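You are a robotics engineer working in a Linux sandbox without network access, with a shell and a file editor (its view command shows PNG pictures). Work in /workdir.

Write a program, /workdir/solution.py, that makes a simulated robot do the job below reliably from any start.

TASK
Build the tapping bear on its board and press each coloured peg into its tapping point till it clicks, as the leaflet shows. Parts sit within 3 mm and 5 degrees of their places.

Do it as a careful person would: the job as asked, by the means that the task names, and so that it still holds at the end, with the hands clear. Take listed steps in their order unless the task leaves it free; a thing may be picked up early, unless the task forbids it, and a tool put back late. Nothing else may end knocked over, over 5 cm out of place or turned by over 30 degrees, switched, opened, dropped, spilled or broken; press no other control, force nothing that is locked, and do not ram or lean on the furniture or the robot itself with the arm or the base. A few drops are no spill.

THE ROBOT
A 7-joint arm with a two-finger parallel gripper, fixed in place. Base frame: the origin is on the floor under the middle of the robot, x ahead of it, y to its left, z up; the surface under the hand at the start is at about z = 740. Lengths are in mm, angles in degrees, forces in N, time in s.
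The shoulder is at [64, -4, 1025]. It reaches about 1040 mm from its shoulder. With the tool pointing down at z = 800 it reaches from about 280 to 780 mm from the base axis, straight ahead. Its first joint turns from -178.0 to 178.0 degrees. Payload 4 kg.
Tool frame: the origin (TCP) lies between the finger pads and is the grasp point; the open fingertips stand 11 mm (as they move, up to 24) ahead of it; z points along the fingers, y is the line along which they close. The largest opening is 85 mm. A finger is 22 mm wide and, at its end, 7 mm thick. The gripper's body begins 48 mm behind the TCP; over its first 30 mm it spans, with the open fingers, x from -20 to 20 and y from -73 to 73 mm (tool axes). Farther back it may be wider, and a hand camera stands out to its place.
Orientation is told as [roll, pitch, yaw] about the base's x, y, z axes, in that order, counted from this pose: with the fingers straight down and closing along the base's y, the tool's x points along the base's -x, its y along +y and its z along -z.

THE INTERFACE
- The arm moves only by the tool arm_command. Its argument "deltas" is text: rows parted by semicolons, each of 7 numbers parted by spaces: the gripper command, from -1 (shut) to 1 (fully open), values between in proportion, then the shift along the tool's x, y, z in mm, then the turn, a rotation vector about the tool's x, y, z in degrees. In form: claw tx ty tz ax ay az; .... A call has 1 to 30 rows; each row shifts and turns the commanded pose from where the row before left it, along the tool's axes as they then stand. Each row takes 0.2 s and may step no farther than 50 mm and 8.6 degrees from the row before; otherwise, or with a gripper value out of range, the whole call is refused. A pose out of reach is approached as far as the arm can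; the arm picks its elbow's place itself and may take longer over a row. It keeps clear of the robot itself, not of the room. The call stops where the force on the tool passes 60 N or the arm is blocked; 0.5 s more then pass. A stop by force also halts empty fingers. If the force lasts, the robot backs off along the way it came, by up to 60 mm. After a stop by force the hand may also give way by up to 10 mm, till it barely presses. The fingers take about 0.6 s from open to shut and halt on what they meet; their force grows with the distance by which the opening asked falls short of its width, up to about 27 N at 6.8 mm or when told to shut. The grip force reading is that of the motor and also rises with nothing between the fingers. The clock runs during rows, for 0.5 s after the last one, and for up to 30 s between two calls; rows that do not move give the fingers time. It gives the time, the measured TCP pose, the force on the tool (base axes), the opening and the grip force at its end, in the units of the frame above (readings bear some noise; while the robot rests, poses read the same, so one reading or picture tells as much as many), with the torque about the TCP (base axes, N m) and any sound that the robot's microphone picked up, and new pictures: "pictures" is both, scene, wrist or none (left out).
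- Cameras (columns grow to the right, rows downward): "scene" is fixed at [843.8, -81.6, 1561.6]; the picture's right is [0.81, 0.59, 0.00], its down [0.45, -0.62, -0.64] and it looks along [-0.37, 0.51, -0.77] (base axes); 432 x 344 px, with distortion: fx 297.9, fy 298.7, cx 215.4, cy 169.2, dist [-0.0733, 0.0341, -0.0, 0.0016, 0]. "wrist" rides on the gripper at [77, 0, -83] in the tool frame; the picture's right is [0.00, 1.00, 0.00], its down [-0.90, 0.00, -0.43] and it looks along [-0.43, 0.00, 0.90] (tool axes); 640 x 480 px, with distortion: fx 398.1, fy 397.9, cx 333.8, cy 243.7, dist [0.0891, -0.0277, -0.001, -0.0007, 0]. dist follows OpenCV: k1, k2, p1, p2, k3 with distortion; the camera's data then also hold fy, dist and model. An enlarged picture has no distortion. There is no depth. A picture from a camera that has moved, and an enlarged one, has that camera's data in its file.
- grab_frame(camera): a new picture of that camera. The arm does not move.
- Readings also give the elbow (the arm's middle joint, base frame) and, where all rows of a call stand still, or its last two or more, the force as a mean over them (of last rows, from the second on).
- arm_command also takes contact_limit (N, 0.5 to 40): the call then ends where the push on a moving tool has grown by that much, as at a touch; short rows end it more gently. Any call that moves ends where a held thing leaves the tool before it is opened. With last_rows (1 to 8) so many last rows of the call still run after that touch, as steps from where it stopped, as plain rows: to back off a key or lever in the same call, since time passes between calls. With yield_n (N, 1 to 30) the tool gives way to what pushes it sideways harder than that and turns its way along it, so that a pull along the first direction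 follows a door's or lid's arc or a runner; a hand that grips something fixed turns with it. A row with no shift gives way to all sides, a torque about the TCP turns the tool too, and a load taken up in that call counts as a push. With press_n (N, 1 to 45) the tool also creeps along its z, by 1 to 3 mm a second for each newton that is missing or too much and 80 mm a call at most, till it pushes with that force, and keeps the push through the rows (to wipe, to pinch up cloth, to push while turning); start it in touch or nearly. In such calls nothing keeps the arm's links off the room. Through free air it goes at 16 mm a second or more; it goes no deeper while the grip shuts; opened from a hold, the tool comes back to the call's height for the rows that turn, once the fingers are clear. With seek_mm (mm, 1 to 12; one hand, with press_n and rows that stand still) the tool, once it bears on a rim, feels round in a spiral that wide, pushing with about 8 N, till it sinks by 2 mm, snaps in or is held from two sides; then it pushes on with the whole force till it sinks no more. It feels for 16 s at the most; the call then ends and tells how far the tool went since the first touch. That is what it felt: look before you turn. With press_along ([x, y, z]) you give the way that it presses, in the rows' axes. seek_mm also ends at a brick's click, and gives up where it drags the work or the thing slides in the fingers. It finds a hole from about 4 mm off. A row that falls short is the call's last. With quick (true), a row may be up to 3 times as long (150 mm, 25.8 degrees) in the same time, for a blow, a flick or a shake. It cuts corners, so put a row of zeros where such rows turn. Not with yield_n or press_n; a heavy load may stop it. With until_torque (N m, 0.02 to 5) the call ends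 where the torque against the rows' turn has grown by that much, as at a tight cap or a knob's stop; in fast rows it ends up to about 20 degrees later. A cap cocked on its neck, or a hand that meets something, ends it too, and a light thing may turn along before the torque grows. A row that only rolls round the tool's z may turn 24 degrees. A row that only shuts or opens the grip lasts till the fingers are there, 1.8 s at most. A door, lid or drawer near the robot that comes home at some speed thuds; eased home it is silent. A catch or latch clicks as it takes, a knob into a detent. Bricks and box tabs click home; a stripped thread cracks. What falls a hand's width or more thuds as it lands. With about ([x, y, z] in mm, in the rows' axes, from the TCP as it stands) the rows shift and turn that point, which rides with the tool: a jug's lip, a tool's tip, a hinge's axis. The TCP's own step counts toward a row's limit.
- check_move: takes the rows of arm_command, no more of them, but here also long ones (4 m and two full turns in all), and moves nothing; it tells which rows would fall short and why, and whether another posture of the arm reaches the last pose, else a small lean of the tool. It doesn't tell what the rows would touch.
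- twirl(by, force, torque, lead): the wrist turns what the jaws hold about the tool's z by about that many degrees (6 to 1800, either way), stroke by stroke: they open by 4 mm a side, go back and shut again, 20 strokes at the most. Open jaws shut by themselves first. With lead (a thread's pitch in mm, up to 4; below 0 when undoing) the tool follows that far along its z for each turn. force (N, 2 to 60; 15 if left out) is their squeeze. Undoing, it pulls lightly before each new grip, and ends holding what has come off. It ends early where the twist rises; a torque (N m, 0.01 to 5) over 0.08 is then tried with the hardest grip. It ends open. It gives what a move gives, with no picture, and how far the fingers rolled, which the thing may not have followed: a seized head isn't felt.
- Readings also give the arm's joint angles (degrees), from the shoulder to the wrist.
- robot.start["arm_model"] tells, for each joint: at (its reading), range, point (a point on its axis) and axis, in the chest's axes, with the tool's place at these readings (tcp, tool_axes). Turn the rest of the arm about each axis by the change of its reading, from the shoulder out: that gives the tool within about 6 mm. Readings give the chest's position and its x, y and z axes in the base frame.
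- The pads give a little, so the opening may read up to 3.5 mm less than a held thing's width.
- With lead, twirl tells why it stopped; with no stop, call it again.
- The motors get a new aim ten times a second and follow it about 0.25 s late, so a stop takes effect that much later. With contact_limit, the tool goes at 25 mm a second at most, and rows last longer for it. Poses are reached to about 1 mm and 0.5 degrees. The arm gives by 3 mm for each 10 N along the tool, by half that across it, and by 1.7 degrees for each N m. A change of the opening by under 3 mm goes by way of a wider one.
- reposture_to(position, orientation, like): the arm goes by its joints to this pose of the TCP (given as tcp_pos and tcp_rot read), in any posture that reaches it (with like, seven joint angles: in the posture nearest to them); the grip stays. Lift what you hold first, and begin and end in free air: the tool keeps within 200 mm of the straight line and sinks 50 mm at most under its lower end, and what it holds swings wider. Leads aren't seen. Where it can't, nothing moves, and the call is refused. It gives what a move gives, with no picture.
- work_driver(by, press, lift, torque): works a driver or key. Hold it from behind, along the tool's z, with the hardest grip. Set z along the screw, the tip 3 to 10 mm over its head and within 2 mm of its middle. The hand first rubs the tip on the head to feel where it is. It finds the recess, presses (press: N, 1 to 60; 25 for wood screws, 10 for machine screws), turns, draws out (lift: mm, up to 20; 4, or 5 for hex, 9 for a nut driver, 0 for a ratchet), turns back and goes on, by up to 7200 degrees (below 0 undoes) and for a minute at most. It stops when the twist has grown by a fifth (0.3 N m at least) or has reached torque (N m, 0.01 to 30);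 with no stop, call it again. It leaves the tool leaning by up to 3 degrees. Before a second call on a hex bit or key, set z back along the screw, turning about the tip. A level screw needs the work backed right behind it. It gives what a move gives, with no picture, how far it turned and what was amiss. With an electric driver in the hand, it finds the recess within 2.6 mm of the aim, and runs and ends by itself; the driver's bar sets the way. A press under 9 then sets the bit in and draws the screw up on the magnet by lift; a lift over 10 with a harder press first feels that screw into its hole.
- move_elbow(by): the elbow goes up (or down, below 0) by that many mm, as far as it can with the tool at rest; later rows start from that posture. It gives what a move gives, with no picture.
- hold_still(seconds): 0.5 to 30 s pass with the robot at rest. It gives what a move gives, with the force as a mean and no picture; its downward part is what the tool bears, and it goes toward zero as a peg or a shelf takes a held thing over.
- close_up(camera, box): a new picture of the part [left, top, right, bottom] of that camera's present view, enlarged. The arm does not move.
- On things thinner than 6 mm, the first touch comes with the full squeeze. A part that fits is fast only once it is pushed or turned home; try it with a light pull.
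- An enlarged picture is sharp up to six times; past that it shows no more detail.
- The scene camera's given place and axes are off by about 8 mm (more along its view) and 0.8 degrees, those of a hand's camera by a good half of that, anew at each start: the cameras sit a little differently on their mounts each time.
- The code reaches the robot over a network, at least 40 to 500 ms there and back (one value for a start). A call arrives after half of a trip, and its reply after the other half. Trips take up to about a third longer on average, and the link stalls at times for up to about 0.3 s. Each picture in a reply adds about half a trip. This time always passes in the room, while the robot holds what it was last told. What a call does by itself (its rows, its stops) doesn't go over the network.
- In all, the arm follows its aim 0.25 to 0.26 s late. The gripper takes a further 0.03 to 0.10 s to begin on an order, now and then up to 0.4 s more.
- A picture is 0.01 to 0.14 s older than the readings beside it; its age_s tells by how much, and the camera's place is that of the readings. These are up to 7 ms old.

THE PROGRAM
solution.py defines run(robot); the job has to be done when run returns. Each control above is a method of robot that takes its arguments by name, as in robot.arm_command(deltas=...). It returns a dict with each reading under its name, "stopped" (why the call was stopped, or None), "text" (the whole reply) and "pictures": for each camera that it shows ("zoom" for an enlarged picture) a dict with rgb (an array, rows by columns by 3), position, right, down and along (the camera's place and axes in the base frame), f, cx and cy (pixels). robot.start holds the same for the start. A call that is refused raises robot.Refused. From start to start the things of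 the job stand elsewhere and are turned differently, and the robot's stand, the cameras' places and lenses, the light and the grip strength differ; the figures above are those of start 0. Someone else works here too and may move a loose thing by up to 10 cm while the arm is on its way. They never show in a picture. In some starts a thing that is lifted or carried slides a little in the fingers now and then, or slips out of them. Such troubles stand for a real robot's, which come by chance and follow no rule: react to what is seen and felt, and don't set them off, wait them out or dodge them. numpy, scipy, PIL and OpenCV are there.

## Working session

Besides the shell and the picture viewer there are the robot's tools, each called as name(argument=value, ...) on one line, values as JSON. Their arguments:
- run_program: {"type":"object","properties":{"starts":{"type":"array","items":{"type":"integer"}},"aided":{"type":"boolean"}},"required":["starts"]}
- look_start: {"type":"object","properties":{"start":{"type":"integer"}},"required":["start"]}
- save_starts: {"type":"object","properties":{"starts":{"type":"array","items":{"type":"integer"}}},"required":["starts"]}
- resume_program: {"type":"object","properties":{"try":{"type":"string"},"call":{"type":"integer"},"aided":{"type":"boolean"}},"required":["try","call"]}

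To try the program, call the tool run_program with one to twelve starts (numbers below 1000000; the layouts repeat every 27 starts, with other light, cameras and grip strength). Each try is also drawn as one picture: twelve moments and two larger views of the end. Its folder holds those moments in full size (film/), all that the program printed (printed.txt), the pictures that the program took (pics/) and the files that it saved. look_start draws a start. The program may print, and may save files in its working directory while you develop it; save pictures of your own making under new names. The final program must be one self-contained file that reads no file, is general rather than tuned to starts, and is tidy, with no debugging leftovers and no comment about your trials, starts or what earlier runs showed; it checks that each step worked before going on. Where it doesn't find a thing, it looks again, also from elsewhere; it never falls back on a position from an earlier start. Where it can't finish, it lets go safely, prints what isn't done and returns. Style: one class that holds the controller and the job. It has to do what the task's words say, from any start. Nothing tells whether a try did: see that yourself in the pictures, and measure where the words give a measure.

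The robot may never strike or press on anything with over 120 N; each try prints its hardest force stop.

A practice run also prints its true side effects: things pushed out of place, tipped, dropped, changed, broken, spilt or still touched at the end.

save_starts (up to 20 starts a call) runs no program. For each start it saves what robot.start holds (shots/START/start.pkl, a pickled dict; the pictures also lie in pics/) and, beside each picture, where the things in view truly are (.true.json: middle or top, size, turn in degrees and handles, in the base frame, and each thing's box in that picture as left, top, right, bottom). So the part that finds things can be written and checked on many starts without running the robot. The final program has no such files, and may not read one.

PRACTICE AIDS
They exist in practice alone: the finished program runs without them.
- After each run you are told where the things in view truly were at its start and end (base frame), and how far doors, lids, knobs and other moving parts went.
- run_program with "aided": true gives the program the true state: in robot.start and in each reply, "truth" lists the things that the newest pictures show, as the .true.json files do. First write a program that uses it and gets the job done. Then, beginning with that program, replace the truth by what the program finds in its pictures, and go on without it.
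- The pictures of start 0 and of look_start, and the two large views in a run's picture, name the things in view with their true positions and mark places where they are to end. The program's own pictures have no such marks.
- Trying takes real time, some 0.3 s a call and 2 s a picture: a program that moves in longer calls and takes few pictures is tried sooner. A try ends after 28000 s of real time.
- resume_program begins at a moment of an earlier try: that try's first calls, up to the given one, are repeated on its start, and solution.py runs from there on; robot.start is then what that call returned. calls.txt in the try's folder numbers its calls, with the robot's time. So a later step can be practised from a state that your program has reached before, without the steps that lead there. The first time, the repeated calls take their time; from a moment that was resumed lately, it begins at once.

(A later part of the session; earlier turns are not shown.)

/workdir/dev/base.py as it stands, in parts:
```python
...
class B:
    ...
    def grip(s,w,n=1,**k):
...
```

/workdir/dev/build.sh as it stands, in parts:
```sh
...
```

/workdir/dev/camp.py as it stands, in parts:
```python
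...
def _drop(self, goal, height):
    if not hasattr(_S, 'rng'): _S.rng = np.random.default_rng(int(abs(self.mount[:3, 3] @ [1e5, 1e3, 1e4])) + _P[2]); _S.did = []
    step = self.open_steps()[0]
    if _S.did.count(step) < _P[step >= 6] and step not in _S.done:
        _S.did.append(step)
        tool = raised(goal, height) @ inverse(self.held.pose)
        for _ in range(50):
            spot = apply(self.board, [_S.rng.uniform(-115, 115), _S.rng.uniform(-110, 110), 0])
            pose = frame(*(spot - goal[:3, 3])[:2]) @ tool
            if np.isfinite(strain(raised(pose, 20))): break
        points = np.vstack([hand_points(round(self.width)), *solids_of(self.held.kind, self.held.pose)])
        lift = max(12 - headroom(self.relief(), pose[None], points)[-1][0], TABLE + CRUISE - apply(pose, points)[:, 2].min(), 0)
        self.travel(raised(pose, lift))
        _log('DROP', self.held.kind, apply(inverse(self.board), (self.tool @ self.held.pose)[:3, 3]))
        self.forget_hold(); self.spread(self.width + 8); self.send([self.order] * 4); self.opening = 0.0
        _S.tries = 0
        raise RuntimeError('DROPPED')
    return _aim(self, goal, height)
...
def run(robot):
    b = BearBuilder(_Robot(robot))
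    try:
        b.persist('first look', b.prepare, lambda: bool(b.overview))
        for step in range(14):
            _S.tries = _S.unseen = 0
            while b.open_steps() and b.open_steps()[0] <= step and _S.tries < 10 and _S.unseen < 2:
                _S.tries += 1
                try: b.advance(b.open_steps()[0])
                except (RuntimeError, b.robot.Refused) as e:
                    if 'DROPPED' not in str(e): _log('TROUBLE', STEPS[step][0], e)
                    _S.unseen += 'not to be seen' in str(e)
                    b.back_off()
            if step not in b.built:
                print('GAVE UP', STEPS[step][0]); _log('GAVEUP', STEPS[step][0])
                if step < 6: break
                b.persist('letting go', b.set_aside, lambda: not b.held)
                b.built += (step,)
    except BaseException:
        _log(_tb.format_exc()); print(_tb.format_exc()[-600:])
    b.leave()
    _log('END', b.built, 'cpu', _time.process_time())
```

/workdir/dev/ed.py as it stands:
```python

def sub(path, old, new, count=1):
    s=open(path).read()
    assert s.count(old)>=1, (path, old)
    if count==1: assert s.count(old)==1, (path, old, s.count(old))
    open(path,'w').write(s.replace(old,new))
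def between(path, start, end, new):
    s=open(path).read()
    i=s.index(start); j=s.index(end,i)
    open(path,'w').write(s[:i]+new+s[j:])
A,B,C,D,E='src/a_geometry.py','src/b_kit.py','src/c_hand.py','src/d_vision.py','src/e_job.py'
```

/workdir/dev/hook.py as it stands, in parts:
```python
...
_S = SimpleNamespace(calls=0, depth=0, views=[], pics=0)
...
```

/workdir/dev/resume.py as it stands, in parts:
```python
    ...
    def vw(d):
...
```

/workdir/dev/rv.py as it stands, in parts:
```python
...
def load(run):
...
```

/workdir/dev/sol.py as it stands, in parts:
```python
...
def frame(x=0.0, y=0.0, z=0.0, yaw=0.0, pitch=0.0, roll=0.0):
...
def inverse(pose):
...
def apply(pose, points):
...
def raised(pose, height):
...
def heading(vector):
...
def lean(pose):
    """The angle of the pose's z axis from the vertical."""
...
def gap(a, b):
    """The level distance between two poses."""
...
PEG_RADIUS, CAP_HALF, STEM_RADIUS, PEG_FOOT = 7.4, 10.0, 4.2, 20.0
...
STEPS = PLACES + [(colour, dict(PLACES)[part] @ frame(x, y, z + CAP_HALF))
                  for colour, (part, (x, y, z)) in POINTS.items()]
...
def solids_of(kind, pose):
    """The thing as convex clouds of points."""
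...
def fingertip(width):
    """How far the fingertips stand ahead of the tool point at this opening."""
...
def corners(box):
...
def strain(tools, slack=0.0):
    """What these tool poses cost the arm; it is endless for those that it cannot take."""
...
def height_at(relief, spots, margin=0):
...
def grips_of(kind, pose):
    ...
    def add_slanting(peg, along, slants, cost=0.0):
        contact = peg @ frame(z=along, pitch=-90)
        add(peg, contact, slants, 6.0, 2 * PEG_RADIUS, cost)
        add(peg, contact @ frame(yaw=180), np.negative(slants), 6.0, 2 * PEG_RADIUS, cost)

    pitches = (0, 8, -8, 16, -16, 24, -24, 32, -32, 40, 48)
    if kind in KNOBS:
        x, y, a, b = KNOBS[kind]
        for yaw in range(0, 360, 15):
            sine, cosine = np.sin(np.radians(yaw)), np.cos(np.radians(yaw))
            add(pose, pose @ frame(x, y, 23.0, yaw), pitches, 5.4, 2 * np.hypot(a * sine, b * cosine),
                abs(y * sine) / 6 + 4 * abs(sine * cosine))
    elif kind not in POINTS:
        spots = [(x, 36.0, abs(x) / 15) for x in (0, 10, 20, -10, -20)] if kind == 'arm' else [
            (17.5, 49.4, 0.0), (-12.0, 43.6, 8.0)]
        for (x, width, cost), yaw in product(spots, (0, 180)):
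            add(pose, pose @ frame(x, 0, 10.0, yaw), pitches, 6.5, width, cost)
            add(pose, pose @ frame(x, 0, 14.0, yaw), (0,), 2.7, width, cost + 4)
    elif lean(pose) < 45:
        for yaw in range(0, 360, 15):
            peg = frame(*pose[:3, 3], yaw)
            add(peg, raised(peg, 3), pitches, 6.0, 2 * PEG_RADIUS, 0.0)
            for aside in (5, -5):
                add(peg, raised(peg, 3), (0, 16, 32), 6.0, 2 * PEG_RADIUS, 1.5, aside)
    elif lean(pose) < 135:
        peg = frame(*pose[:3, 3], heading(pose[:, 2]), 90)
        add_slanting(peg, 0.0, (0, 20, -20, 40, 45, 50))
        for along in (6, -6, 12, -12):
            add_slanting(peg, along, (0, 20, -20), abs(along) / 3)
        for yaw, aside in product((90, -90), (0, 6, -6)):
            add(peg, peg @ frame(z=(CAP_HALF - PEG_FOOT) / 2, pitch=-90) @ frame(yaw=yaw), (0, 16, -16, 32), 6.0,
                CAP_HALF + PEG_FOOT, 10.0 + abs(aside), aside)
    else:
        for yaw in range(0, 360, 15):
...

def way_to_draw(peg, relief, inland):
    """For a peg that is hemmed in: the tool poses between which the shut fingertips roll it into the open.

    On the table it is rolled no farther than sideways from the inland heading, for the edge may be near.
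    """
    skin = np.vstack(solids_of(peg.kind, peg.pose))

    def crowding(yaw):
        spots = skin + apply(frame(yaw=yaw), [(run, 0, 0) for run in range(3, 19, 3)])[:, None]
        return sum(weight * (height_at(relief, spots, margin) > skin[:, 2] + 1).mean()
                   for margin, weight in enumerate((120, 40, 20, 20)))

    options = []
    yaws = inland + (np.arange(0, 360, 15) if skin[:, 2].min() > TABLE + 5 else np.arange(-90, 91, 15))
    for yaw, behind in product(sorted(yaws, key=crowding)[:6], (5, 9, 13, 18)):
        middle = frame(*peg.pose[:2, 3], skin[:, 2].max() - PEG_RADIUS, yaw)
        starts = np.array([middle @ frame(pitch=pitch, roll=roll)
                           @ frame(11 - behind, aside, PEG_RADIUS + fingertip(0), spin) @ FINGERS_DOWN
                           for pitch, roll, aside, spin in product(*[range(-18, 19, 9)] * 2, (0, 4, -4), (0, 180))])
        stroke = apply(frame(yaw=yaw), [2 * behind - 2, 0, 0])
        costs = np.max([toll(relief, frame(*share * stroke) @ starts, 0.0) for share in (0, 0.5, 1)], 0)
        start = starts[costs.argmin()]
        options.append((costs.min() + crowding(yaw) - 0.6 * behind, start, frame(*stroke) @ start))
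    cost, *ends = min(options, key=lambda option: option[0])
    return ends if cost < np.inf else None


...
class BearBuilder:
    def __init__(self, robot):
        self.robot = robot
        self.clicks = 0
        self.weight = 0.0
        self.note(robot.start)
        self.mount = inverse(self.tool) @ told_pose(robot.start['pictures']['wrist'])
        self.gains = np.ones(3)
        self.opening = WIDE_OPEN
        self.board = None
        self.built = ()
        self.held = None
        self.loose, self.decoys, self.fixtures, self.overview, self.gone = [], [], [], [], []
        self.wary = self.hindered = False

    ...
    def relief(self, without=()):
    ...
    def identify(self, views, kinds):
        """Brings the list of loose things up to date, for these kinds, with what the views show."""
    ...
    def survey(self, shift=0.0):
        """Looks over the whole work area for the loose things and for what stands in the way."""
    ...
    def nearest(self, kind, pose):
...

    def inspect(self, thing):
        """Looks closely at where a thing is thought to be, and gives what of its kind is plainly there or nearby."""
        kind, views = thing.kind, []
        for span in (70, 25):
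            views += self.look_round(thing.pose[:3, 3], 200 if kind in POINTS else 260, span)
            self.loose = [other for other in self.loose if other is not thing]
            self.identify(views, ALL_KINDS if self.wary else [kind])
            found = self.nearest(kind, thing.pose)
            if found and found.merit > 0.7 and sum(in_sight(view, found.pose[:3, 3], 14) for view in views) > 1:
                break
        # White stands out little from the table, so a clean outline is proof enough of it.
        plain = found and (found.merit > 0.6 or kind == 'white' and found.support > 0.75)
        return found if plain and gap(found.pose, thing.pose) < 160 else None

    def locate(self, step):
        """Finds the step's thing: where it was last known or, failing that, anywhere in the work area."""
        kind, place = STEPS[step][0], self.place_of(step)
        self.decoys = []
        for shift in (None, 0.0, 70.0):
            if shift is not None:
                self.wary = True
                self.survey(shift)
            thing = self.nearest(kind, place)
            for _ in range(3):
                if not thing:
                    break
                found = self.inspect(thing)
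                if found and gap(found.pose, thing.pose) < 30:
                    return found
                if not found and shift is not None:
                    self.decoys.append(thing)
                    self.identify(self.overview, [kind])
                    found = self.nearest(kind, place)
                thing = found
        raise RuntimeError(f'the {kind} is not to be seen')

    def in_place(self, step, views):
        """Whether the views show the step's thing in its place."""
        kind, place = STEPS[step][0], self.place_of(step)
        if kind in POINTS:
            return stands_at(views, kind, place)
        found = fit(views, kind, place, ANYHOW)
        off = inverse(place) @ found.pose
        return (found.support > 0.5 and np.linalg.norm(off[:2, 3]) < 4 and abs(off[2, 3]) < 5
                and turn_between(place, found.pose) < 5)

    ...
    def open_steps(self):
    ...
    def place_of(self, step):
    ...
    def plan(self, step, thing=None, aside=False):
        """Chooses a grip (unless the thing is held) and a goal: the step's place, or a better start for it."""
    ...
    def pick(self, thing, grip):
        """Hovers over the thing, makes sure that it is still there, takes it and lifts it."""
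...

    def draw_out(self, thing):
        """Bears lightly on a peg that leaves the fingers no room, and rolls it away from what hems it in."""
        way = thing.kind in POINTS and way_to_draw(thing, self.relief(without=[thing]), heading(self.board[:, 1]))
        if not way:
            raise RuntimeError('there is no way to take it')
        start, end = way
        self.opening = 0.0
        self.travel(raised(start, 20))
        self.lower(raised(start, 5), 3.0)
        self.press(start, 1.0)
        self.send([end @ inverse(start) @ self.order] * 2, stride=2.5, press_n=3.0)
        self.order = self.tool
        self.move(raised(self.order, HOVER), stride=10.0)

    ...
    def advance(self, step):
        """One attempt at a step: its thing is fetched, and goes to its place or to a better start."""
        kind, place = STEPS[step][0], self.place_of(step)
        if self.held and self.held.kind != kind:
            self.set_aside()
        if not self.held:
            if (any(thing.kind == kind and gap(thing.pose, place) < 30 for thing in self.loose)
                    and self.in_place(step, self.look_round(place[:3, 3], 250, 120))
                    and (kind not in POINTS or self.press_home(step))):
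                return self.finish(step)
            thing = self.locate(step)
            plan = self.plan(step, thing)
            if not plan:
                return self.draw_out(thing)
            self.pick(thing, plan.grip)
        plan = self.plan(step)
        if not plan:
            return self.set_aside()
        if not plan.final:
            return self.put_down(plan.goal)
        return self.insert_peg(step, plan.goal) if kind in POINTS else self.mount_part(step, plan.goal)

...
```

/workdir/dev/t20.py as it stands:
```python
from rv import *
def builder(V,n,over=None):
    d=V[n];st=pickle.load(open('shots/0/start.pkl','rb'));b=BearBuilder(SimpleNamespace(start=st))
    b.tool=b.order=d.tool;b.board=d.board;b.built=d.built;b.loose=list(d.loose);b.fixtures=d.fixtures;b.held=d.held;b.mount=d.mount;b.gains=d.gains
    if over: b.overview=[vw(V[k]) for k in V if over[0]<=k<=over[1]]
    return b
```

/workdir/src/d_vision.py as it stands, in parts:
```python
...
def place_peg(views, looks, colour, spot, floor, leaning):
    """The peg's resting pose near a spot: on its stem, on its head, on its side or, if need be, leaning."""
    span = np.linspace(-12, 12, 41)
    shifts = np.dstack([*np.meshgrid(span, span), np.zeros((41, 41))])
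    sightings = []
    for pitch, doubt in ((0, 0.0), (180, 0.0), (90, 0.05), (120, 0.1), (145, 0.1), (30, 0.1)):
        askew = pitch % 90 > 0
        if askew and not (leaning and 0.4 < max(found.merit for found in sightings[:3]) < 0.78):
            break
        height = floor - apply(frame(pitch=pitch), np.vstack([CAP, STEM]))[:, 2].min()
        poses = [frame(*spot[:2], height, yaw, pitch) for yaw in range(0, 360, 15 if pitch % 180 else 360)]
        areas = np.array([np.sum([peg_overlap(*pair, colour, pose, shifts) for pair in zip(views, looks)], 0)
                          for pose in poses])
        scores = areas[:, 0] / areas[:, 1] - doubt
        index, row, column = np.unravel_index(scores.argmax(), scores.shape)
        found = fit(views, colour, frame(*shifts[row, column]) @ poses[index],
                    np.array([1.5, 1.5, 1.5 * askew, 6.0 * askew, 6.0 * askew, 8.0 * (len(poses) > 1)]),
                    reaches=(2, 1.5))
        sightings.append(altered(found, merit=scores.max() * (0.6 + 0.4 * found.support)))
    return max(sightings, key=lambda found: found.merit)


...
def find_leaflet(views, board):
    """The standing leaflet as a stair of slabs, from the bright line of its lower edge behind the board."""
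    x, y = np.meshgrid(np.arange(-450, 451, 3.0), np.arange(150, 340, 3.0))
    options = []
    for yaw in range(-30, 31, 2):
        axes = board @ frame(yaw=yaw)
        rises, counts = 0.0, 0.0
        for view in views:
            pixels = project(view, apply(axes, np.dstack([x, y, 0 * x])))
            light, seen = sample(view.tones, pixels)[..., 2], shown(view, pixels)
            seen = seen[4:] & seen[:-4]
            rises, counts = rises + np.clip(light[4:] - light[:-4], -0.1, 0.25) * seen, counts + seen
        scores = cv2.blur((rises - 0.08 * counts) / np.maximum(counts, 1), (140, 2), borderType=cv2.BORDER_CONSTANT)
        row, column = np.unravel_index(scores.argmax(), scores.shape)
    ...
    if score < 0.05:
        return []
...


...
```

```bash
cd /workdir; python - <<'P'
exec(open('dev/ed.py').read())
sub(D,"((0, 0.0), (180, 0.0), (90, 0.05),","((0, 0.0), (180, 0.05), (90, 0.05),")
sub(C,'''    elif lean(pose) < 45:
        for yaw''','''    elif lean(pose) < 12:
        for yaw''')
sub(C,'''    elif lean(pose) < 135:
        peg = frame''','''    elif abs(lean(pose) - 90) < 12:
        peg = frame''')
sub(C,'''    else:
        for yaw in range(0, 360, 15):
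            add_slanting(frame(*pose[:3, 3], yaw, 180), -6.5, (-40, -45, -50))
''','''    elif lean(pose) < 168:
        peg = frame(*pose[:3, 3], heading(pose[:, 2]), lean(pose))
        for along in (0, 5, -5, -9):
            add_slanting(peg, along, (0, 20, -20, 40, -40, 55, -55), abs(along) / 3)
    else:
        for yaw in range(0, 360, 15):
            add_slanting(frame(*pose[:3, 3], yaw, 180), -6.5, (-40, -45, -50))
''')
between(C,'def way_to_draw(','    options = []','''def way_to_draw(thing, relief, inland):
    """The tool poses between which the shut fingertips draw a thing into the open, and down from what it leans on.

    On the table it goes no farther round than sideways from the inland heading, for the edge may be near.
    """
    skin = np.vstack(solids_of(thing.kind, thing.pose))
    top = skin[skin[:, 2] > skin[:, 2].max() - 1].mean(0)

    def crowding(yaw):
        way = frame(yaw=yaw)[:3, 0]
        spots = skin + np.arange(3, 19, 3)[:, None, None] * way
        return (sum(weight * (height_at(relief, spots, margin) > skin[:, 2] + 1).mean()
                    for margin, weight in enumerate((120, 40, 20, 20)))
                - 60 * (way @ thing.pose[:3, 2]) * abs(thing.pose[2, 2]))

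''')
sub(C,"middle = frame(*peg.pose[:2, 3], skin[:, 2].max() - PEG_RADIUS, yaw)","middle = frame(*top[:2], skin[:, 2].max() - PEG_RADIUS, yaw)")
between(E,'    def draw_out(','        start, end = way','''    def draw_out(self, thing):
        """Bears lightly on a thing that cannot be taken as it lies, and draws it away from what hems it in."""
        way = way_to_draw(thing, self.relief(without=[thing]), heading(self.board[:, 1]))
        if not way:
            raise RuntimeError('there is no way to take it')
''')
sub(E,'''            plan = self.plan(step, thing)
            if not plan:
                return self.draw_out(thing)
            self.pick(thing, plan.grip)
''','''            plan = self.misses < 3 and self.plan(step, thing)
            if not plan:
                self.misses = 0
                return self.draw_out(thing)
            self.misses += 1
            self.pick(thing, plan.grip)
            self.misses = 0
''')
sub(E,"        self.clicks = 0\n","        self.clicks = self.misses = 0\n")
sub(E,"    def inspect(self, thing):","    def inspect(self, thing, lenient):")
sub(E,'''        # White stands out little from the table, so a clean outline is proof enough of it.
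        plain = found and (found.merit > 0.6 or kind == 'white' and found.support > 0.75)
''','''        plain = found and (found.merit > 0.6 or lenient and found.support > 0.75)
''')
between(E,'    def locate(self, step):','    def in_place(','''    def locate(self, step):
        """Finds the step's thing: where it was last known or, failing that, anywhere in the work area.

        A clean outline makes up for a faint colour in the last search, and always for the white peg.
        """
        kind, place = STEPS[step][0], self.place_of(step)
        for search in range(3):
            self.decoys = []
            if search:
                self.wary = True
                self.survey(70.0 * (search - 1))
            thing = self.nearest(kind, place)
            for _ in range(3):
                if not thing:
                    break
                found = self.inspect(thing, lenient=search == 2 or kind == 'white')
                if found and gap(found.pose, thing.pose) < 30:
                    return found
                if search and not found:
                    self.decoys.append(thing)
                    self.identify(self.overview, [kind])
                    found = self.nearest(kind, place)
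                thing = found
        raise RuntimeError(f'the {kind} is not to be seen')

''')
P
dev/build.sh hook; cat > dev/t34.py <<'P'
from t20 import *
for run,ns,kind in (('023_start142',(396,397),'blue'),('023_start142',(404,405),'blue'),('023_start145',(298,299,300,301),'yellow'),('023_start146',(117,118,119,120),'arm'),('022_start134',(303,304),'leg')):
    V=load(run);b=builder(V,ns[-1],(10,20));b.wary=True;step=b.open_steps()[0];p=b.nearest(kind,b.place_of(step)).pose
    b.loose=[t for t in b.loose if t is not b.nearest(kind,p)];b.identify([vw(V[n]) for n in ns],[kind]);th=b.nearest(kind,p)
    I=inverse(b.board);print(run,kind,(I@th.pose)[:3,3],(I@th.pose)[:3,2],round(th.merit,2))
    t=time.time();pl=b.plan(step,th)
    if pl: print('  plan',round(pl.cost,1),'tool lean',round(lean(pl.grip.tool)),'held',pl.grip.pose[:3,3],pl.grip.pose[:3,2],'open',pl.grip.opening,'goal lean',round(lean(pl.goal)),pl.final,round(time.time()-t,1))
    w=way_to_draw(th,b.relief(without=[th]),heading(b.board[:,1]))
    print('  draw',w and [apply(I@p,[0,0,fingertip(0)]) for p in w],w and round(lean(w[0])))
P
python dev/t34.py
```

```text
023_start142 blue [-47.65   6.24  27.6 ] [-0.63  0.05 -0.78] 0.72
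  draw [array([-32.26,   0.02,  45.37]), array([-65.1 ,   8.82,  45.37])] 180
023_start142 blue [-56.76   7.28  24.  ] [ 0.  0. -1.] 0.46
  draw [array([-52.7 ,   0.32,  44.  ]), array([-82.14,  17.32,  44.  ])] 180
023_start145 yellow [ 64.88 -73.91  25.72] [ 0.14  0.42 -0.89] 0.75
  draw [array([ 63.03, -87.68,  45.18]), array([ 80.03, -58.23,  45.18])] 180
023_start146 arm [ 88.14 -11.94  23.22] [0.19 0.44 0.88] 0.88
  draw [array([ 88.45, -28.81,  46.02]), array([105.45,   0.64,  46.02])] 180
022_start134 leg [86.21 35.92 23.57] [ 0.29 -0.22  0.93] 0.83
  plan 10.0 tool lean 160 held [-14.47   0.    24.99] [ 0.14 -0.   -0.99] open 52.6 goal lean 0 True 0.2
  draw [array([51.96, 34.62, 49.5 ]), array([84.8 , 25.82, 49.5 ])] 180
```

```bash
cd /workdir; python - <<'P'
s=open('/workdir/dev/camp.py').read()
s=s.replace("""            if np.isfinite(strain(raised(pose, 20))): break""","""            if len(_P) > 3 and step < 6:
                a = _S.rng.uniform(0, 6.28); pose = frame(*_S.rng.uniform(10, 28) * np.array([np.cos(a), np.sin(a)])) @ tool
            elif len(_P) > 3 and (np.ptp(height_at(rel, spot + corners(((-4, 4), (-4, 4), (0,))))) < 10 or apply(inverse(self.board), spot)[1] < -90): continue
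            if np.isfinite(strain(raised(pose, 20))): break""").replace("        for _ in range(50):","        rel = self.relief()\n        for _ in range(150):").replace("_S.tries < 10","_S.tries < 16")
open('/workdir/dev/camp.py','w').write(s)
P
dev/build.sh camp "(1,1,2,1)"
```

```text
(no output)
```

run_program(starts=[148,150,151,152], aided=true)

```text
start 148: the program ran to its end; ended at 1960 s after 697 calls; force stops 0; side effects: none; picture: runs/024_start148/film.png
truly, at the start (base frame, mm): bear board middle [447.0, 384.0, 754.0], turned -43.0 degrees; bear body middle [737.0, 268.0, 754.0], turned 6.0 degrees; bear head middle [312.0, 603.0, 754.0], turned -52.0 degrees; bear arm middle [631.0, 197.0, 748.0], turned -29.0 degrees; bear arm middle [200.0, 529.0, 748.0], turned 108.0 degrees; bear leg middle [151.0, 385.0, 748.0], turned 148.0 degrees; bear leg middle [105.0, 485.0, 748.0], turned -146.0 degrees; red peg middle [630.0, -40.0, 755.0], turned -11.0 degrees; orange peg middle [716.0, 119.0, 755.0], turned 58.0 degrees; yellow peg middle [340.0, 188.0, 755.0], turned -39.0 degrees; green peg middle [610.0, 126.0, 755.0], turned -135.0 degrees; blue peg middle [450.0, 82.0, 755.0], turned -126.0 degrees; purple peg middle [657.0, 111.0, 755.0], turned -170.0 degrees; pink peg middle [657.0, 5.0, 755.0], turned -170.0 degrees; white peg middle [593.0, 0.0, 755.0], turned 118.0 degrees
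truly, at the end (base frame, mm): bear board middle [447.0, 384.0, 754.0], turned -43.0 degrees; bear body middle [409.0, 342.0, 768.0], turned -43.0 degrees; bear head middle [498.0, 438.0, 768.0], turned -43.0 degrees; bear arm middle [495.0, 299.0, 762.0], turned -68.0 degrees; bear arm middle [360.0, 425.0, 762.0], turned 162.0 degrees; bear leg middle [427.0, 245.0, 762.0], turned -77.0 degrees; bear leg middle [310.0, 353.0, 762.0], turned 172.0 degrees; red peg middle [527.0, 469.0, 775.0], turned -143.0 degrees; orange peg middle [520.0, 437.0, 775.0], turned 111.0 degrees; yellow peg middle [536.0, 399.0, 775.0], turned -130.0 degrees; green peg middle [453.0, 452.0, 775.0], turned 72.0 degrees; blue peg middle [346.0, 374.0, 761.0], turned -140.0 degrees; purple peg middle [459.0, 396.0, 775.0], turned -142.0 degrees; pink peg middle [424.0, 388.0, 775.0], turned 178.0 degrees; white peg middle [443.0, 317.0, 775.0], turned 46.0 degrees; peg block middle [534.0, 103.0, 748.0], turned -45.0 degrees
GAVE UP blue
The bear is built and all its pegs are home.

start 150: the program ran to its end; ended at 2367 s after 794 calls; force stops 0; side effects: none; picture: runs/024_start150/film.png
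truly, at the start (base frame, mm): bear board middle [670.0, 240.0, 754.0], turned -90.0 degrees; bear body middle [714.0, 11.0, 754.0], turned 20.0 degrees; bear head middle [755.0, 497.0, 754.0], turned -104.0 degrees; bear arm middle [582.0, -150.0, 748.0], turned -6.0 degrees; bear arm middle [631.0, 570.0, 748.0], turned 84.0 degrees; bear leg middle [564.0, 475.0, 748.0], turned -164.0 degrees; bear leg middle [532.0, 563.0, 748.0], turned -174.0 degrees; red peg middle [786.0, -116.0, 755.0], turned -130.0 degrees; orange peg middle [482.0, 138.0, 755.0], turned 5.0 degrees; yellow peg middle [610.0, 50.0, 755.0], turned -156.0 degrees; green peg middle [477.0, -2.0, 755.0], turned 150.0 degrees; blue peg middle [523.0, -102.0, 755.0], turned -153.0 degrees; purple peg middle [702.0, -133.0, 755.0], turned 93.0 degrees; pink peg middle [516.0, 77.0, 755.0], turned -27.0 degrees; white peg middle [482.0, 75.0, 755.0], turned -101.0 degrees; blue lead middle [583.0, -322.0, 742.0]
truly, at the end (base frame, mm): bear board middle [670.0, 240.0, 754.0], turned -90.0 degrees; bear body middle [613.0, 240.0, 768.0], turned -90.0 degrees; bear head middle [744.0, 240.0, 768.0], turned -90.0 degrees; bear arm middle [640.0, 148.0, 762.0], turned -115.0 degrees; bear arm middle [640.0, 333.0, 762.0], turned 114.0 degrees; bear leg middle [554.0, 160.0, 762.0], turned -125.0 degrees; bear leg middle [554.0, 320.0, 762.0], turned 125.0 degrees; red peg middle [786.0, 240.0, 775.0], turned -179.0 degrees; orange peg middle [758.0, 223.0, 775.0], turned 132.0 degrees; yellow peg middle [741.0, 186.0, 775.0], turned 166.0 degrees; green peg middle [723.0, 282.0, 775.0], turned 134.0 degrees; blue peg middle [716.0, 241.0, 787.0], turned 168.0 degrees; purple peg middle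 [687.0, 240.0, 775.0], turned 132.0 degrees; pink peg middle [656.0, 260.0, 775.0], turned -76.0 degrees; white peg middle [617.0, 198.0, 775.0], turned -66.0 degrees; peg block middle [550.0, -5.0, 748.0], turned -90.0 degrees
The bear is built and all its pegs are home.

start 151: the program ran to its end; ended at 1806 s after 624 calls; force stops 0; side effects: none; picture: runs/024_start151/film.png
truly, at the start (base frame, mm): bear board middle [410.0, 396.0, 754.0], turned -45.0 degrees; bear body middle [687.0, 258.0, 754.0], turned 158.0 degrees; bear head middle [367.0, 727.0, 754.0], turned -134.0 degrees; bear arm middle [547.0, 203.0, 748.0], turned -44.0 degrees; bear arm middle [263.0, 545.0, 748.0], turned 135.0 degrees; bear leg middle [166.0, 450.0, 748.0], turned -117.0 degrees; bear leg middle [76.0, 511.0, 748.0], turned 28.0 degrees; red peg middle [589.0, 140.0, 755.0], turned -119.0 degrees; orange peg middle [313.0, 224.0, 755.0], turned -116.0 degrees; yellow peg middle [634.0, 153.0, 755.0], turned 123.0 degrees; green peg middle [211.0, 321.0, 755.0], turned -52.0 degrees; blue peg middle [583.0, 10.0, 755.0], turned -146.0 degrees; purple peg middle [561.0, 284.0, 755.0], turned -171.0 degrees; pink peg middle [606.0, 61.0, 755.0], turned -79.0 degrees; white peg middle [508.0, 257.0, 755.0], turned -76.0 degrees
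truly, at the end (base frame, mm): bear board middle [410.0, 396.0, 754.0], turned -45.0 degrees; bear body middle [370.0, 356.0, 768.0], turned -45.0 degrees; bear head middle [463.0, 448.0, 768.0], turned -45.0 degrees; bear arm middle [454.0, 310.0, 762.0], turned -70.0 degrees; bear arm middle [324.0, 440.0, 762.0], turned 160.0 degrees; bear leg middle [384.0, 258.0, 762.0], turned -80.0 degrees; bear leg middle [272.0, 371.0, 762.0], turned 170.0 degrees; red peg middle [493.0, 479.0, 775.0], turned -90.0 degrees; orange peg middle [485.0, 446.0, 775.0], turned -145.0 degrees; yellow peg middle [499.0, 409.0, 775.0], turned -58.0 degrees; green peg middle [418.0, 463.0, 775.0], turned -117.0 degrees; blue peg middle [443.0, 429.0, 788.0], turned -66.0 degrees; purple peg middle [422.0, 408.0, 776.0], turned 159.0 degrees; pink peg middle [386.0, 401.0, 776.0], turned -35.0 degrees; white peg middle [403.0, 329.0, 775.0], turned 116.0 degrees; peg block middle [499.0, 138.0, 748.0], turned -45.0 degrees
The bear is built and all its pegs are home.

start 152: the program ran to its end; ended at 1794 s after 608 calls; force stops 0; side effects: none; picture: runs/024_start152/film.png
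truly, at the start (base frame, mm): bear board middle [406.0, 408.0, 754.0], turned -48.0 degrees; bear body middle [648.0, 289.0, 754.0], turned -31.0 degrees; bear head middle [281.0, 637.0, 754.0], turned -49.0 degrees; bear arm middle [572.0, 199.0, 748.0], turned -61.0 degrees; bear arm middle [198.0, 514.0, 748.0], turned 134.0 degrees; bear leg middle [141.0, 465.0, 748.0], turned -136.0 degrees; bear leg middle [108.0, 575.0, 748.0], turned 50.0 degrees; red peg middle [638.0, 152.0, 755.0], turned 87.0 degrees; orange peg middle [568.0, 17.0, 755.0], turned 89.0 degrees; yellow peg middle [341.0, 192.0, 755.0], turned 149.0 degrees; green peg middle [455.0, 110.0, 755.0], turned 136.0 degrees; blue peg middle [695.0, 162.0, 755.0], turned -107.0 degrees; purple peg middle [642.0, 50.0, 755.0], turned -143.0 degrees; pink peg middle [506.0, 259.0, 755.0], turned 5.0 degrees; white peg middle [617.0, 77.0, 755.0], turned 37.0 degrees
truly, at the end (base frame, mm): bear board middle [406.0, 408.0, 754.0], turned -48.0 degrees; bear body middle [364.0, 370.0, 768.0], turned -48.0 degrees; bear head middle [461.0, 458.0, 768.0], turned -48.0 degrees; bear arm middle [446.0, 320.0, 762.0], turned -72.0 degrees; bear arm middle [322.0, 456.0, 762.0], turned 157.0 degrees; bear leg middle [374.0, 272.0, 762.0], turned -82.0 degrees; bear leg middle [267.0, 390.0, 762.0], turned 167.0 degrees; red peg middle [492.0, 486.0, 775.0], turned 136.0 degrees; orange peg middle [483.0, 455.0, 775.0], turned 126.0 degrees; yellow peg middle [495.0, 416.0, 775.0], turned -172.0 degrees; green peg middle [418.0, 475.0, 776.0], turned -109.0 degrees; blue peg middle [441.0, 439.0, 787.0], turned -45.0 degrees; purple peg middle [419.0, 420.0, 775.0], turned -78.0 degrees; pink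 peg middle [383.0, 414.0, 775.0], turned 174.0 degrees; white peg middle [396.0, 342.0, 776.0], turned -101.0 degrees; peg block middle [499.0, 138.0, 748.0], turned -45.0 degrees
The bear is built and all its pegs are home.
```

```bash
cd /workdir; python dev/cs.py 024
```

```text
024_start148
   #215 red (z21 l90 m.83) put (z7 l90 m.85) put (z20 l0 m.86) (z20 l0 m.92)
   #279 orange (z7 l90 m.81) put (z7 l90 m.85) put (z7 l90 m.86) put (z20 l0 m.91) (z20 l0 m.94)
   #354 yellow (z7 l90 m.86) put (z20 l0 m.95) (z20 l0 m.88)
   #399 green (z21 l90 m.76) DRAW#404 (z21 l90 m.78) put (z7 l90 m.83) put (z20 l0 m.86) (z20 l0 m.88)
   #467 blue (z21 l90 m.80) DRAW#474 (z21 l90 m.80) DRAW#482 (z21 l90 m.82) DRAW#490 (z21 l90 m.81) DRAW#498 (z21 l90 m.83) DRAW#506 (z21 l90 m.79) DRAW#514 (z21 l90 m.83) DRAW#523 (z21 l90 m.82) DRAW#531 (z21 l90 m.83) DRAW#539 (z21 l90 m.82) DRAW#547 (z21 l90 m.83) DRAW#555 (z21 l90 m.83) DRAW#563 (z21 l90 m.82) DRAW#571 (z21 l90
  drops 14
024_start150
   #90 arm (z26 l35 m.89) DRAW#97 (z15 l2 m.88) DRAW#109 (z15 l2 m.88) DRAW#118 (z15 l3 m.84) (z0 l0 m.83)
   #250 red (z21 l90 m.78) DRAW#255 (z21 l90 m.84) put (z7 l90 m.86) put (z20 l0 m.90) (z20 l0 m.89)
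   #317 orange (z21 l90 m.84) DRAW#328 (z21 l90 m.81) DRAW#336 (z21 l90 m.79) DRAW#344 (z21 l90 m.81) DRAW#352 (z21 l90 m.83) DRAW#360 (z21 l90 m.86) DRAW#370 (z21 l90 m.83) DRAW#379 (z21 l90 m.86) put (z7 l90 m.84) put (z20 l0 m.89) (z20 l0 m.94)
   #442 yellow (z21 l90 m.84) put (z7 l90 m.84) put (z20 l0 m.95) (z20 l0 m.84)
   #497 green (z21 l90 m.85) DRAW#504 (z21 l90 m.85) put (z7 l90 m.83) put (z20 l0 m.85) (z20 l0 m.84)
   #566 blue (z37 l90 m.83) put (z7 l90 m.81) put (z20 l0 m.84) (z20 l0 m.86)
   #629 purple (z21 l90 m.82) put (z7 l90 m.83) put (z20 l0 m.87) (z20 l0 m.93)
   #735 white (z21 l90 m.77) put (z7 l90 m.61) put (z20 l0 m.71)
  drops 14
024_start151
   #90 arm (z26 l39 m.88) DRAW#99 (z15 l1 m.89) (z0 l0 m.99)
   #291 yellow (z7 l90 m.88) put (z7 l90 m.86) put (z20 l0 m.95) (z20 l0 m.86)
   #353 green (z37 l90 m.84) put (z20 l0 m.85) (z20 l0 m.90)
   #400 blue (z37 l90 m.80) put (z20 l0 m.88) (z20 l0 m.87)
   #444 purple (z49 l90 m.81) put (z7 l90 m.86) put (z20 l0 m.86) (z20 l0 m.92)
   #541 white (z24 l180 m.70) DRAW#552 (z21 l90 m.73) DRAW#560 (z21 l90 m.79) DRAW#568 (z21 l90 m.82) put (z7 l90 m.77) put (z20 l0 m.84)
  drops 14
024_start152
   #216 red (z37 l90 m.80) put (z20 l0 m.87) (z20 l0 m.88)
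   #320 green (z37 l90 m.72) DRAW#325 (z37 l90 m.78) put (z7 l90 m.81) put (z20 l0 m.84) (z20 l0 m.82)
   #387 blue (z21 l90 m.82) put (z7 l90 m.85) put (z20 l0 m.83) (z20 l0 m.84)
   #477 pink (z21 l90 m.71) DRAW#482 (z21 l90 m.72) put (z7 l90 m.83) put (z20 l0 m.91) (z20 l0 m.44)
   #543 white survey (z7 l90 m.72) put (z7 l90 m.73) put (z20 l0 m.70)
  drops 14
```

```bash
cd /workdir && ls && wc -l src/*.py && cat dev/build.sh && cat dev/ed.py && ls tries 2>/dev/null | tail -8
```

```text
dev
pics
runs
shots
solution.py
src
src_v1
src_v2
src_v3
start0
  133 src/a_geometry.py
  123 src/b_kit.py
  223 src/c_hand.py
  468 src/d_vision.py
  649 src/e_job.py
 1596 total
#!/bin/bash
cd /workdir
python - "$@" <<'P'
import glob,sys
parts=[open(f).read().strip('\n') for f in sorted(glob.glob('src/*.py'))]
s='\n\n\n'.join(parts)+'\n'
open('dev/sol.py','w').write(s)
if 'hook' in sys.argv: open('solution.py','w').write(s+open('dev/hook.py').read())
if 'drop' in sys.argv: open('solution.py','w').write(s+open('dev/hook.py').read()+f'\n_P={sys.argv[2]}\n'+open('dev/drop.py').read())
if 'resume' in sys.argv: open('solution.py','w').write(s+open('dev/hook.py').read()+f'\n_P={sys.argv[2]}\n'+open('dev/resume.py').read())
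if 'camp' in sys.argv: open('solution.py','w').write(s+open('dev/hook.py').read()+f'\n_P={sys.argv[2]}\n'+open('dev/camp.py').read())
if 'final' in sys.argv: open('solution.py','w').write(s)
P
python -m pyflakes dev/sol.py 2>/dev/null; python -c "import sys;sys.path.insert(0,'dev');import sol"

def sub(path, old, new, count=1):
    s=open(path).read()
    assert s.count(old)>=1, (path, old)
    if count==1: assert s.count(old)==1, (path, old, s.count(old))
    open(path,'w').write(s.replace(old,new))
def between(path, start, end, new):
    s=open(path).read()
    i=s.index(start); j=s.index(end,i)
    open(path,'w').write(s[:i]+new+s[j:])
A,B,C,D,E='src/a_geometry.py','src/b_kit.py','src/c_hand.py','src/d_vision.py','src/e_job.py'
```

```bash
cd /workdir && cat src/a_geometry.py src/b_kit.py
```

```text
"""Builds the tapping bear on its board and presses the eight pegs home.

The hand camera is calibrated on the board. Every thing is found and tracked by fitting its edges
in the pictures, also while it is held. Grasps are chosen against a height map of the table and the
arm's reach; what cannot go to its place in one move is first set down in a better pose.
"""
from contextlib import suppress
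from functools import cache
from itertools import product
from types import SimpleNamespace

import cv2
import numpy as np
from scipy import fft
from scipy.spatial.transform import Rotation


# ---------------------------------------------------------------------------------------------
# Poses are 4 x 4 matrices; lengths are in mm and angles in degrees.
# ---------------------------------------------------------------------------------------------

def altered(record, **changes):
    return SimpleNamespace(**{**vars(record), **changes})


def frame(x=0.0, y=0.0, z=0.0, yaw=0.0, pitch=0.0, roll=0.0):
    (ca, cb, cc), (sa, sb, sc) = (f(np.radians([yaw, pitch, roll])) for f in (np.cos, np.sin))
    return np.array([[ca * cb, ca * sb * sc - sa * cc, ca * sb * cc + sa * sc, x],
                     [sa * cb, sa * sb * sc + ca * cc, sa * sb * cc - ca * sc, y],
                     [-sb, cb * sc, cb * cc, z],
                     [0.0, 0.0, 0.0, 1.0]])


FINGERS_DOWN = np.diag([-1.0, 1.0, -1.0, 1.0])


def inverse(pose):
    out = np.eye(4)
    out[:3, :3] = pose[:3, :3].T
    out[:3, 3] = -pose[:3, :3].T @ pose[:3, 3]
    return out


def apply(pose, points):
    return np.asarray(points, float) @ pose[:3, :3].T + pose[:3, 3]


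def raised(pose, height):
    return frame(z=height) @ pose


def nudged(pose, step, axes=np.eye(3)):
    """The pose shifted by step[:3] and turned about its own origin by step[3:], along given axes."""
    out = pose.copy()
    out[:3, :3] = cv2.Rodrigues(axes @ np.radians(step[3:]))[0] @ pose[:3, :3]
    out[:3, 3] += axes @ step[:3]
    return out


def step_between(a, b):
    """The step along the base axes that nudges one pose into the other."""
    return np.r_[b[:3, 3] - a[:3, 3], np.degrees(Rotation.from_matrix(b[:3, :3] @ a[:3, :3].T).as_rotvec())]


def heading(vector):
    return np.degrees(np.arctan2(vector[1], vector[0]))


def wrap(angle):
    return (angle + 180.0) % 360.0 - 180.0


def lean(pose):
    """The angle of the pose's z axis from the vertical."""
    return np.degrees(np.arccos(np.clip(pose[..., 2, 2], -1.0, 1.0)))


def gap(a, b):
    """The level distance between two poses."""
    return np.linalg.norm(a[:2, 3] - b[:2, 3])


def turn_between(a, b):
    return np.linalg.norm(step_between(a, b)[3:])


def unit(vectors):
    return vectors / (np.linalg.norm(vectors, axis=-1, keepdims=True) + 1e-9)


def oval(x, y, a, b=None, start=0.0, end=360.0):
    t = np.radians(np.linspace(start, end, 48, endpoint=end - start < 360))
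    return np.c_[x + a * np.cos(t), y + (b or a) * np.sin(t)]


def oblong(a, b):
    return np.array([[-a, -b], [a, -b], [a, b], [-a, b]], float)


def hull(points):
    return cv2.convexHull(np.asarray(points, np.float32))[:, 0].astype(float)


def moved(pose, outline, z=0.0):
    return apply(pose, np.c_[outline, np.full(len(outline), z)])


def inside(outline, points, margin=0.0):
    """Which points lie in a convex, counter-clockwise outline that has grown by the margin."""
    along = unit(np.roll(outline, -1, 0) - outline)
    outward = np.c_[along[:, 1], -along[:, 0]]
    return (points @ outward.T - (outline * outward).sum(1)).max(-1) < margin


def walk(outline, spacing):
    """Evenly spaced points on a closed outline (further columns ride along), with outward normals."""
    ring = np.vstack([outline, outline[:1]])
    run = np.r_[0.0, np.cumsum(np.linalg.norm(np.diff(ring[:, :2], axis=0), axis=1))]
    count = max(8, int(run[-1] / spacing))
    at = (np.arange(count) + 0.5) * run[-1] / count
    points = np.stack([np.interp(at, run, column) for column in ring.T], 1)
    along = unit(np.diff(ring[:, :2], axis=0))[np.searchsorted(run, at) - 1]
    return points, np.c_[along[:, 1], -along[:, 0]]


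def paint(canvas, outline, value):
    cv2.fillConvexPoly(canvas, np.round(np.clip(outline, -2e4, 2e4) * 16).astype(np.int32), value, shift=4)


def disc(radius):
    return cv2.getStructuringElement(cv2.MORPH_ELLIPSE, (2 * int(radius) + 1,) * 2)


# ---------------------------------------------------------------------------------------------
# The kit. A flat part is a stack of convex faces (outline, height, colour, is it a raised solid).
# ---------------------------------------------------------------------------------------------

PAINT = dict(grey=(115, 115, 112), brown=(130, 92, 66), cream=(190, 160, 110), teal=(112, 146, 136),
             shade=(85, 115, 106), hole=(45, 32, 24), black=(48, 48, 45), red=(140, 44, 42),
             orange=(195, 100, 42), yellow=(195, 160, 45), green=(46, 92, 48), blue=(50, 78, 140),
             straw=(225, 195, 110), purple=(84, 54, 110), pink=(182, 108, 120), white=(185, 180, 170))
TABLE = 740.0
BOARD_TOP, PART_TOP, KNOB_TOP = 14.0, 16.0, 28.0

# A peg's origin is the middle of its cap, and its z axis points from the stem to the cap.
PEG_RADIUS, CAP_HALF, STEM_RADIUS, PEG_FOOT = 7.4, 10.0, 4.2, 20.0
CAP, STEM = (np.vstack([np.c_[oval(0, 0, radius), np.full(48, z)] for radius, z in profile]) for profile in (
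    [(PEG_RADIUS, -CAP_HALF), (PEG_RADIUS, CAP_HALF - 3.0), (6.8, CAP_HALF - 1.0), (4.8, CAP_HALF)],
    [(STEM_RADIUS - 0.7, -PEG_FOOT), (STEM_RADIUS, 1.0 - PEG_FOOT), (STEM_RADIUS, -CAP_HALF)]))

# The places on the board and the tapping points in their parts, both in the leaflet's order.
PLACES = [('body', frame(0.2, -56.7, BOARD_TOP)), ('head', frame(0.0, 74.85, BOARD_TOP)),
          ('arm', frame(92.45, -30.05, BOARD_TOP, -24.9)), ('arm', frame(-92.55, -30.05, BOARD_TOP, 204.9)),
          ('leg', frame(79.85, -115.7, BOARD_TOP, -34.6)), ('leg', frame(-79.95, -115.7, BOARD_TOP, 214.6))]
POINTS = dict(red=('head', (-0.05, 42.9, PART_TOP)), orange=('head', (17.1, 14.6, PART_TOP)),
              yellow=('head', (54.5, -2.6, PART_TOP)), green=('head', (-42.45, -20.8, PART_TOP)),
              blue=('head', (0.0, -27.8, KNOB_TOP)), purple=('head', (0.0, -57.55, PART_TOP)),
              pink=('body', (-20.15, 44.55, PART_TOP)), white=('body', (42.6, 5.35, PART_TOP)))
STEPS = PLACES + [(colour, dict(PLACES)[part] @ frame(x, y, z + CAP_HALF))
                  for colour, (part, (x, y, z)) in POINTS.items()]
HOLES = dict(body=[(17.7, 43.6), (-0.5, -49.7)], head=[(58.4, 45.95), (-58.4, 45.95)],
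             arm=[(-24.0, 0.0), (2.15, 0.0)], leg=[(-21.9, 0.0), (-0.8, 0.0)],
             block=list(product((-54.0, -18.0, 18.0, 54.0), (-19.7, 19.7))))
KNOBS = dict(body=(0.0, -7.1, 25.9, 29.9), head=(0.0, -25.75, 23.8, 20.8))


def tone(rgb):
    """Colours as log chroma (two channels) and log brightness: light and shade only shift the last."""
    logs = np.log(np.asarray(rgb, np.float32) + 8)
    return logs @ np.array([[1, 0, 0.2], [-1, -1, 0.2], [0, 1, 0.2]], np.float32)


TONES = {name: tone(rgb) for name, rgb in PAINT.items()}


def faces_of(kind, mounted=False):
    """The faces of a part, named by its kind, or of the board, named by the tuple of the steps done on it."""
    def holes(z, radius=5.4):
        return [(oval(x, y, radius), z, 'hole', False) for x, y in HOLES[kind] if not mounted]

    def rings(z):
        return [(oval(x, y, radius), z, colour, False)
                for name, (part, (x, y, height)) in POINTS.items() if (part, height) == (kind, z)
                for radius, colour in ((9.25, name), (5.7, 'hole' if z == PART_TOP else 'cream'))]

    def paw(x):
        return [(outline, PART_TOP, 'cream', False) for outline in
                (oval(x, 0, 6.65, 8.2), oval(x + 12.05, 0, 2.9), oval(x + 9, 8.1, 2.9), oval(x + 9, -8.1, 2.9))]

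    if kind == 'body':
        return ([(oval(0, 6.6, 55.2, 68.0, 126.5, 413.5), 15.1, 'brown', True)] + holes(15.3) + rings(PART_TOP)
                + [(oval(*KNOBS[kind]), 27.1, 'cream', True)])
    if kind == 'head':
        return ([(oval(x, y, 22.9), 12.6, 'brown', True) for x, y in HOLES[kind]] + holes(12.6)
                + [(oval(0, -6.3, 72.2, 62.3), 15.1, 'brown', True)] + rings(PART_TOP)
                + [(oval(x, -1.6, 5.5), PART_TOP, 'black', False) for x in (-30.35, 30.35)]
                + [(oval(*KNOBS[kind]), 27.1, 'cream', True)] + rings(KNOB_TOP)
                + [(oval(0, -12.7, 8.0, 4.65), KNOB_TOP, 'black', False)])
    if kind == 'arm':
        return [(hull([*oval(-22, 0, 18), *oval(22, 0, 18)]), 15.1, 'brown', True)] + holes(15.3) + paw(20.35)
    if kind == 'leg':
        return ([(hull([*oval(-21.7, 0, 18.1), *oval(17.5, 0, 22.6, 24.7)]), 15.1, 'brown', True)]
                + holes(15.3) + paw(17.85))
    if kind == 'block':
        return [(oblong(70, 35), PART_TOP, 'cream', True)] + holes(15.3, 4.7)
    if kind in POINTS:
        return [(oval(0, 0, PEG_RADIUS), CAP_HALF - 0.9, kind, True)]
    faces = [(oblong(138, 158), BOARD_TOP, 'teal', True)]
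    for step, (part, place) in enumerate(PLACES):
        if step not in kind:
            faces += [(moved(place, outline)[:, :2], BOARD_TOP, 'shade', False)
                      for outline, z, _, solid in faces_of(part) if solid and z < PART_TOP]
            faces += [(oval(x, y, 4.8), 27.1, 'cream', True) for x, y, _ in moved(place, HOLES[part])]
    return faces + [(moved(STEPS[step][1], outline)[:, :2], z + STEPS[step][1][2, 3], colour, solid)
                    for step in kind for outline, z, colour, solid in faces_of(STEPS[step][0], True)]


@cache
def model_of(kind, backdrop='grey'):
    """A flat thing's visible edges, with the colour step at each, its solids and a small plan view of it.

    Against a backdrop of its own colour, only its markings are left to be seen.
    """
    faces = faces_of(kind)
    edges = []
    for index, (outline, z, colour, solid) in enumerate(faces):
        points, normals = walk(outline, np.clip(np.ptp(outline, axis=0).max() / 9, 2.5, 7.0))
        beside = np.tile(TONES[backdrop], (len(points), 1))
        foot = np.full(len(points), 0.9 if solid else z)
        bare = np.ones(len(points), bool)
        for other, (sheet, height, other_colour, _) in enumerate(faces):
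            if other < index:
                around = inside(sheet, points + normals * 0.7)
                beside[around] = TONES[other_colour]
                foot[around] = height + 0.9 if solid else z
            elif other > index:
                bare &= ~inside(sheet, points, 0.7)
        step, wall = TONES[colour] - beside, TONES['cream' if colour == 'teal' else colour] - beside
        bare &= np.linalg.norm(step, axis=1) > 0.05
        edges.append(np.c_[points, 0 * foot + z, step, points, foot, wall, normals, 0 * foot][bare])
    edges = np.vstack(edges)
    cell = 6.0 if isinstance(kind, tuple) else 3.0
    cells = np.ceil(np.abs(edges[:, :2]).max(0) / cell).astype(int) + 2
    plan = np.tile(TONES[backdrop], (cells[1] * 8, cells[0] * 8, 1))
    for outline, _, colour, _ in faces:
        paint(plan, (outline / cell + cells) * 4 - 0.5, TONES[colour].tolist())
    solids = [np.vstack([moved(np.eye(4), outline, height) for height in (0.0, np.ceil(z))])
              for outline, z, _, solid in faces if solid]
    return SimpleNamespace(tops=edges[:, :6], feet=edges[:, 6:12], normals=edges[:, 12:], solids=solids, cell=cell,
                           top=np.ceil(faces[0][1]), radius=np.linalg.norm(edges[:, :2], axis=1).max(),
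                           plan=cv2.resize(plan, None, fx=0.25, fy=0.25, interpolation=cv2.INTER_AREA))


def solids_of(kind, pose):
    """The thing as convex clouds of points."""
    return [apply(pose, cloud) for cloud in ((CAP, STEM) if kind in POINTS else model_of(kind).solids)]
```

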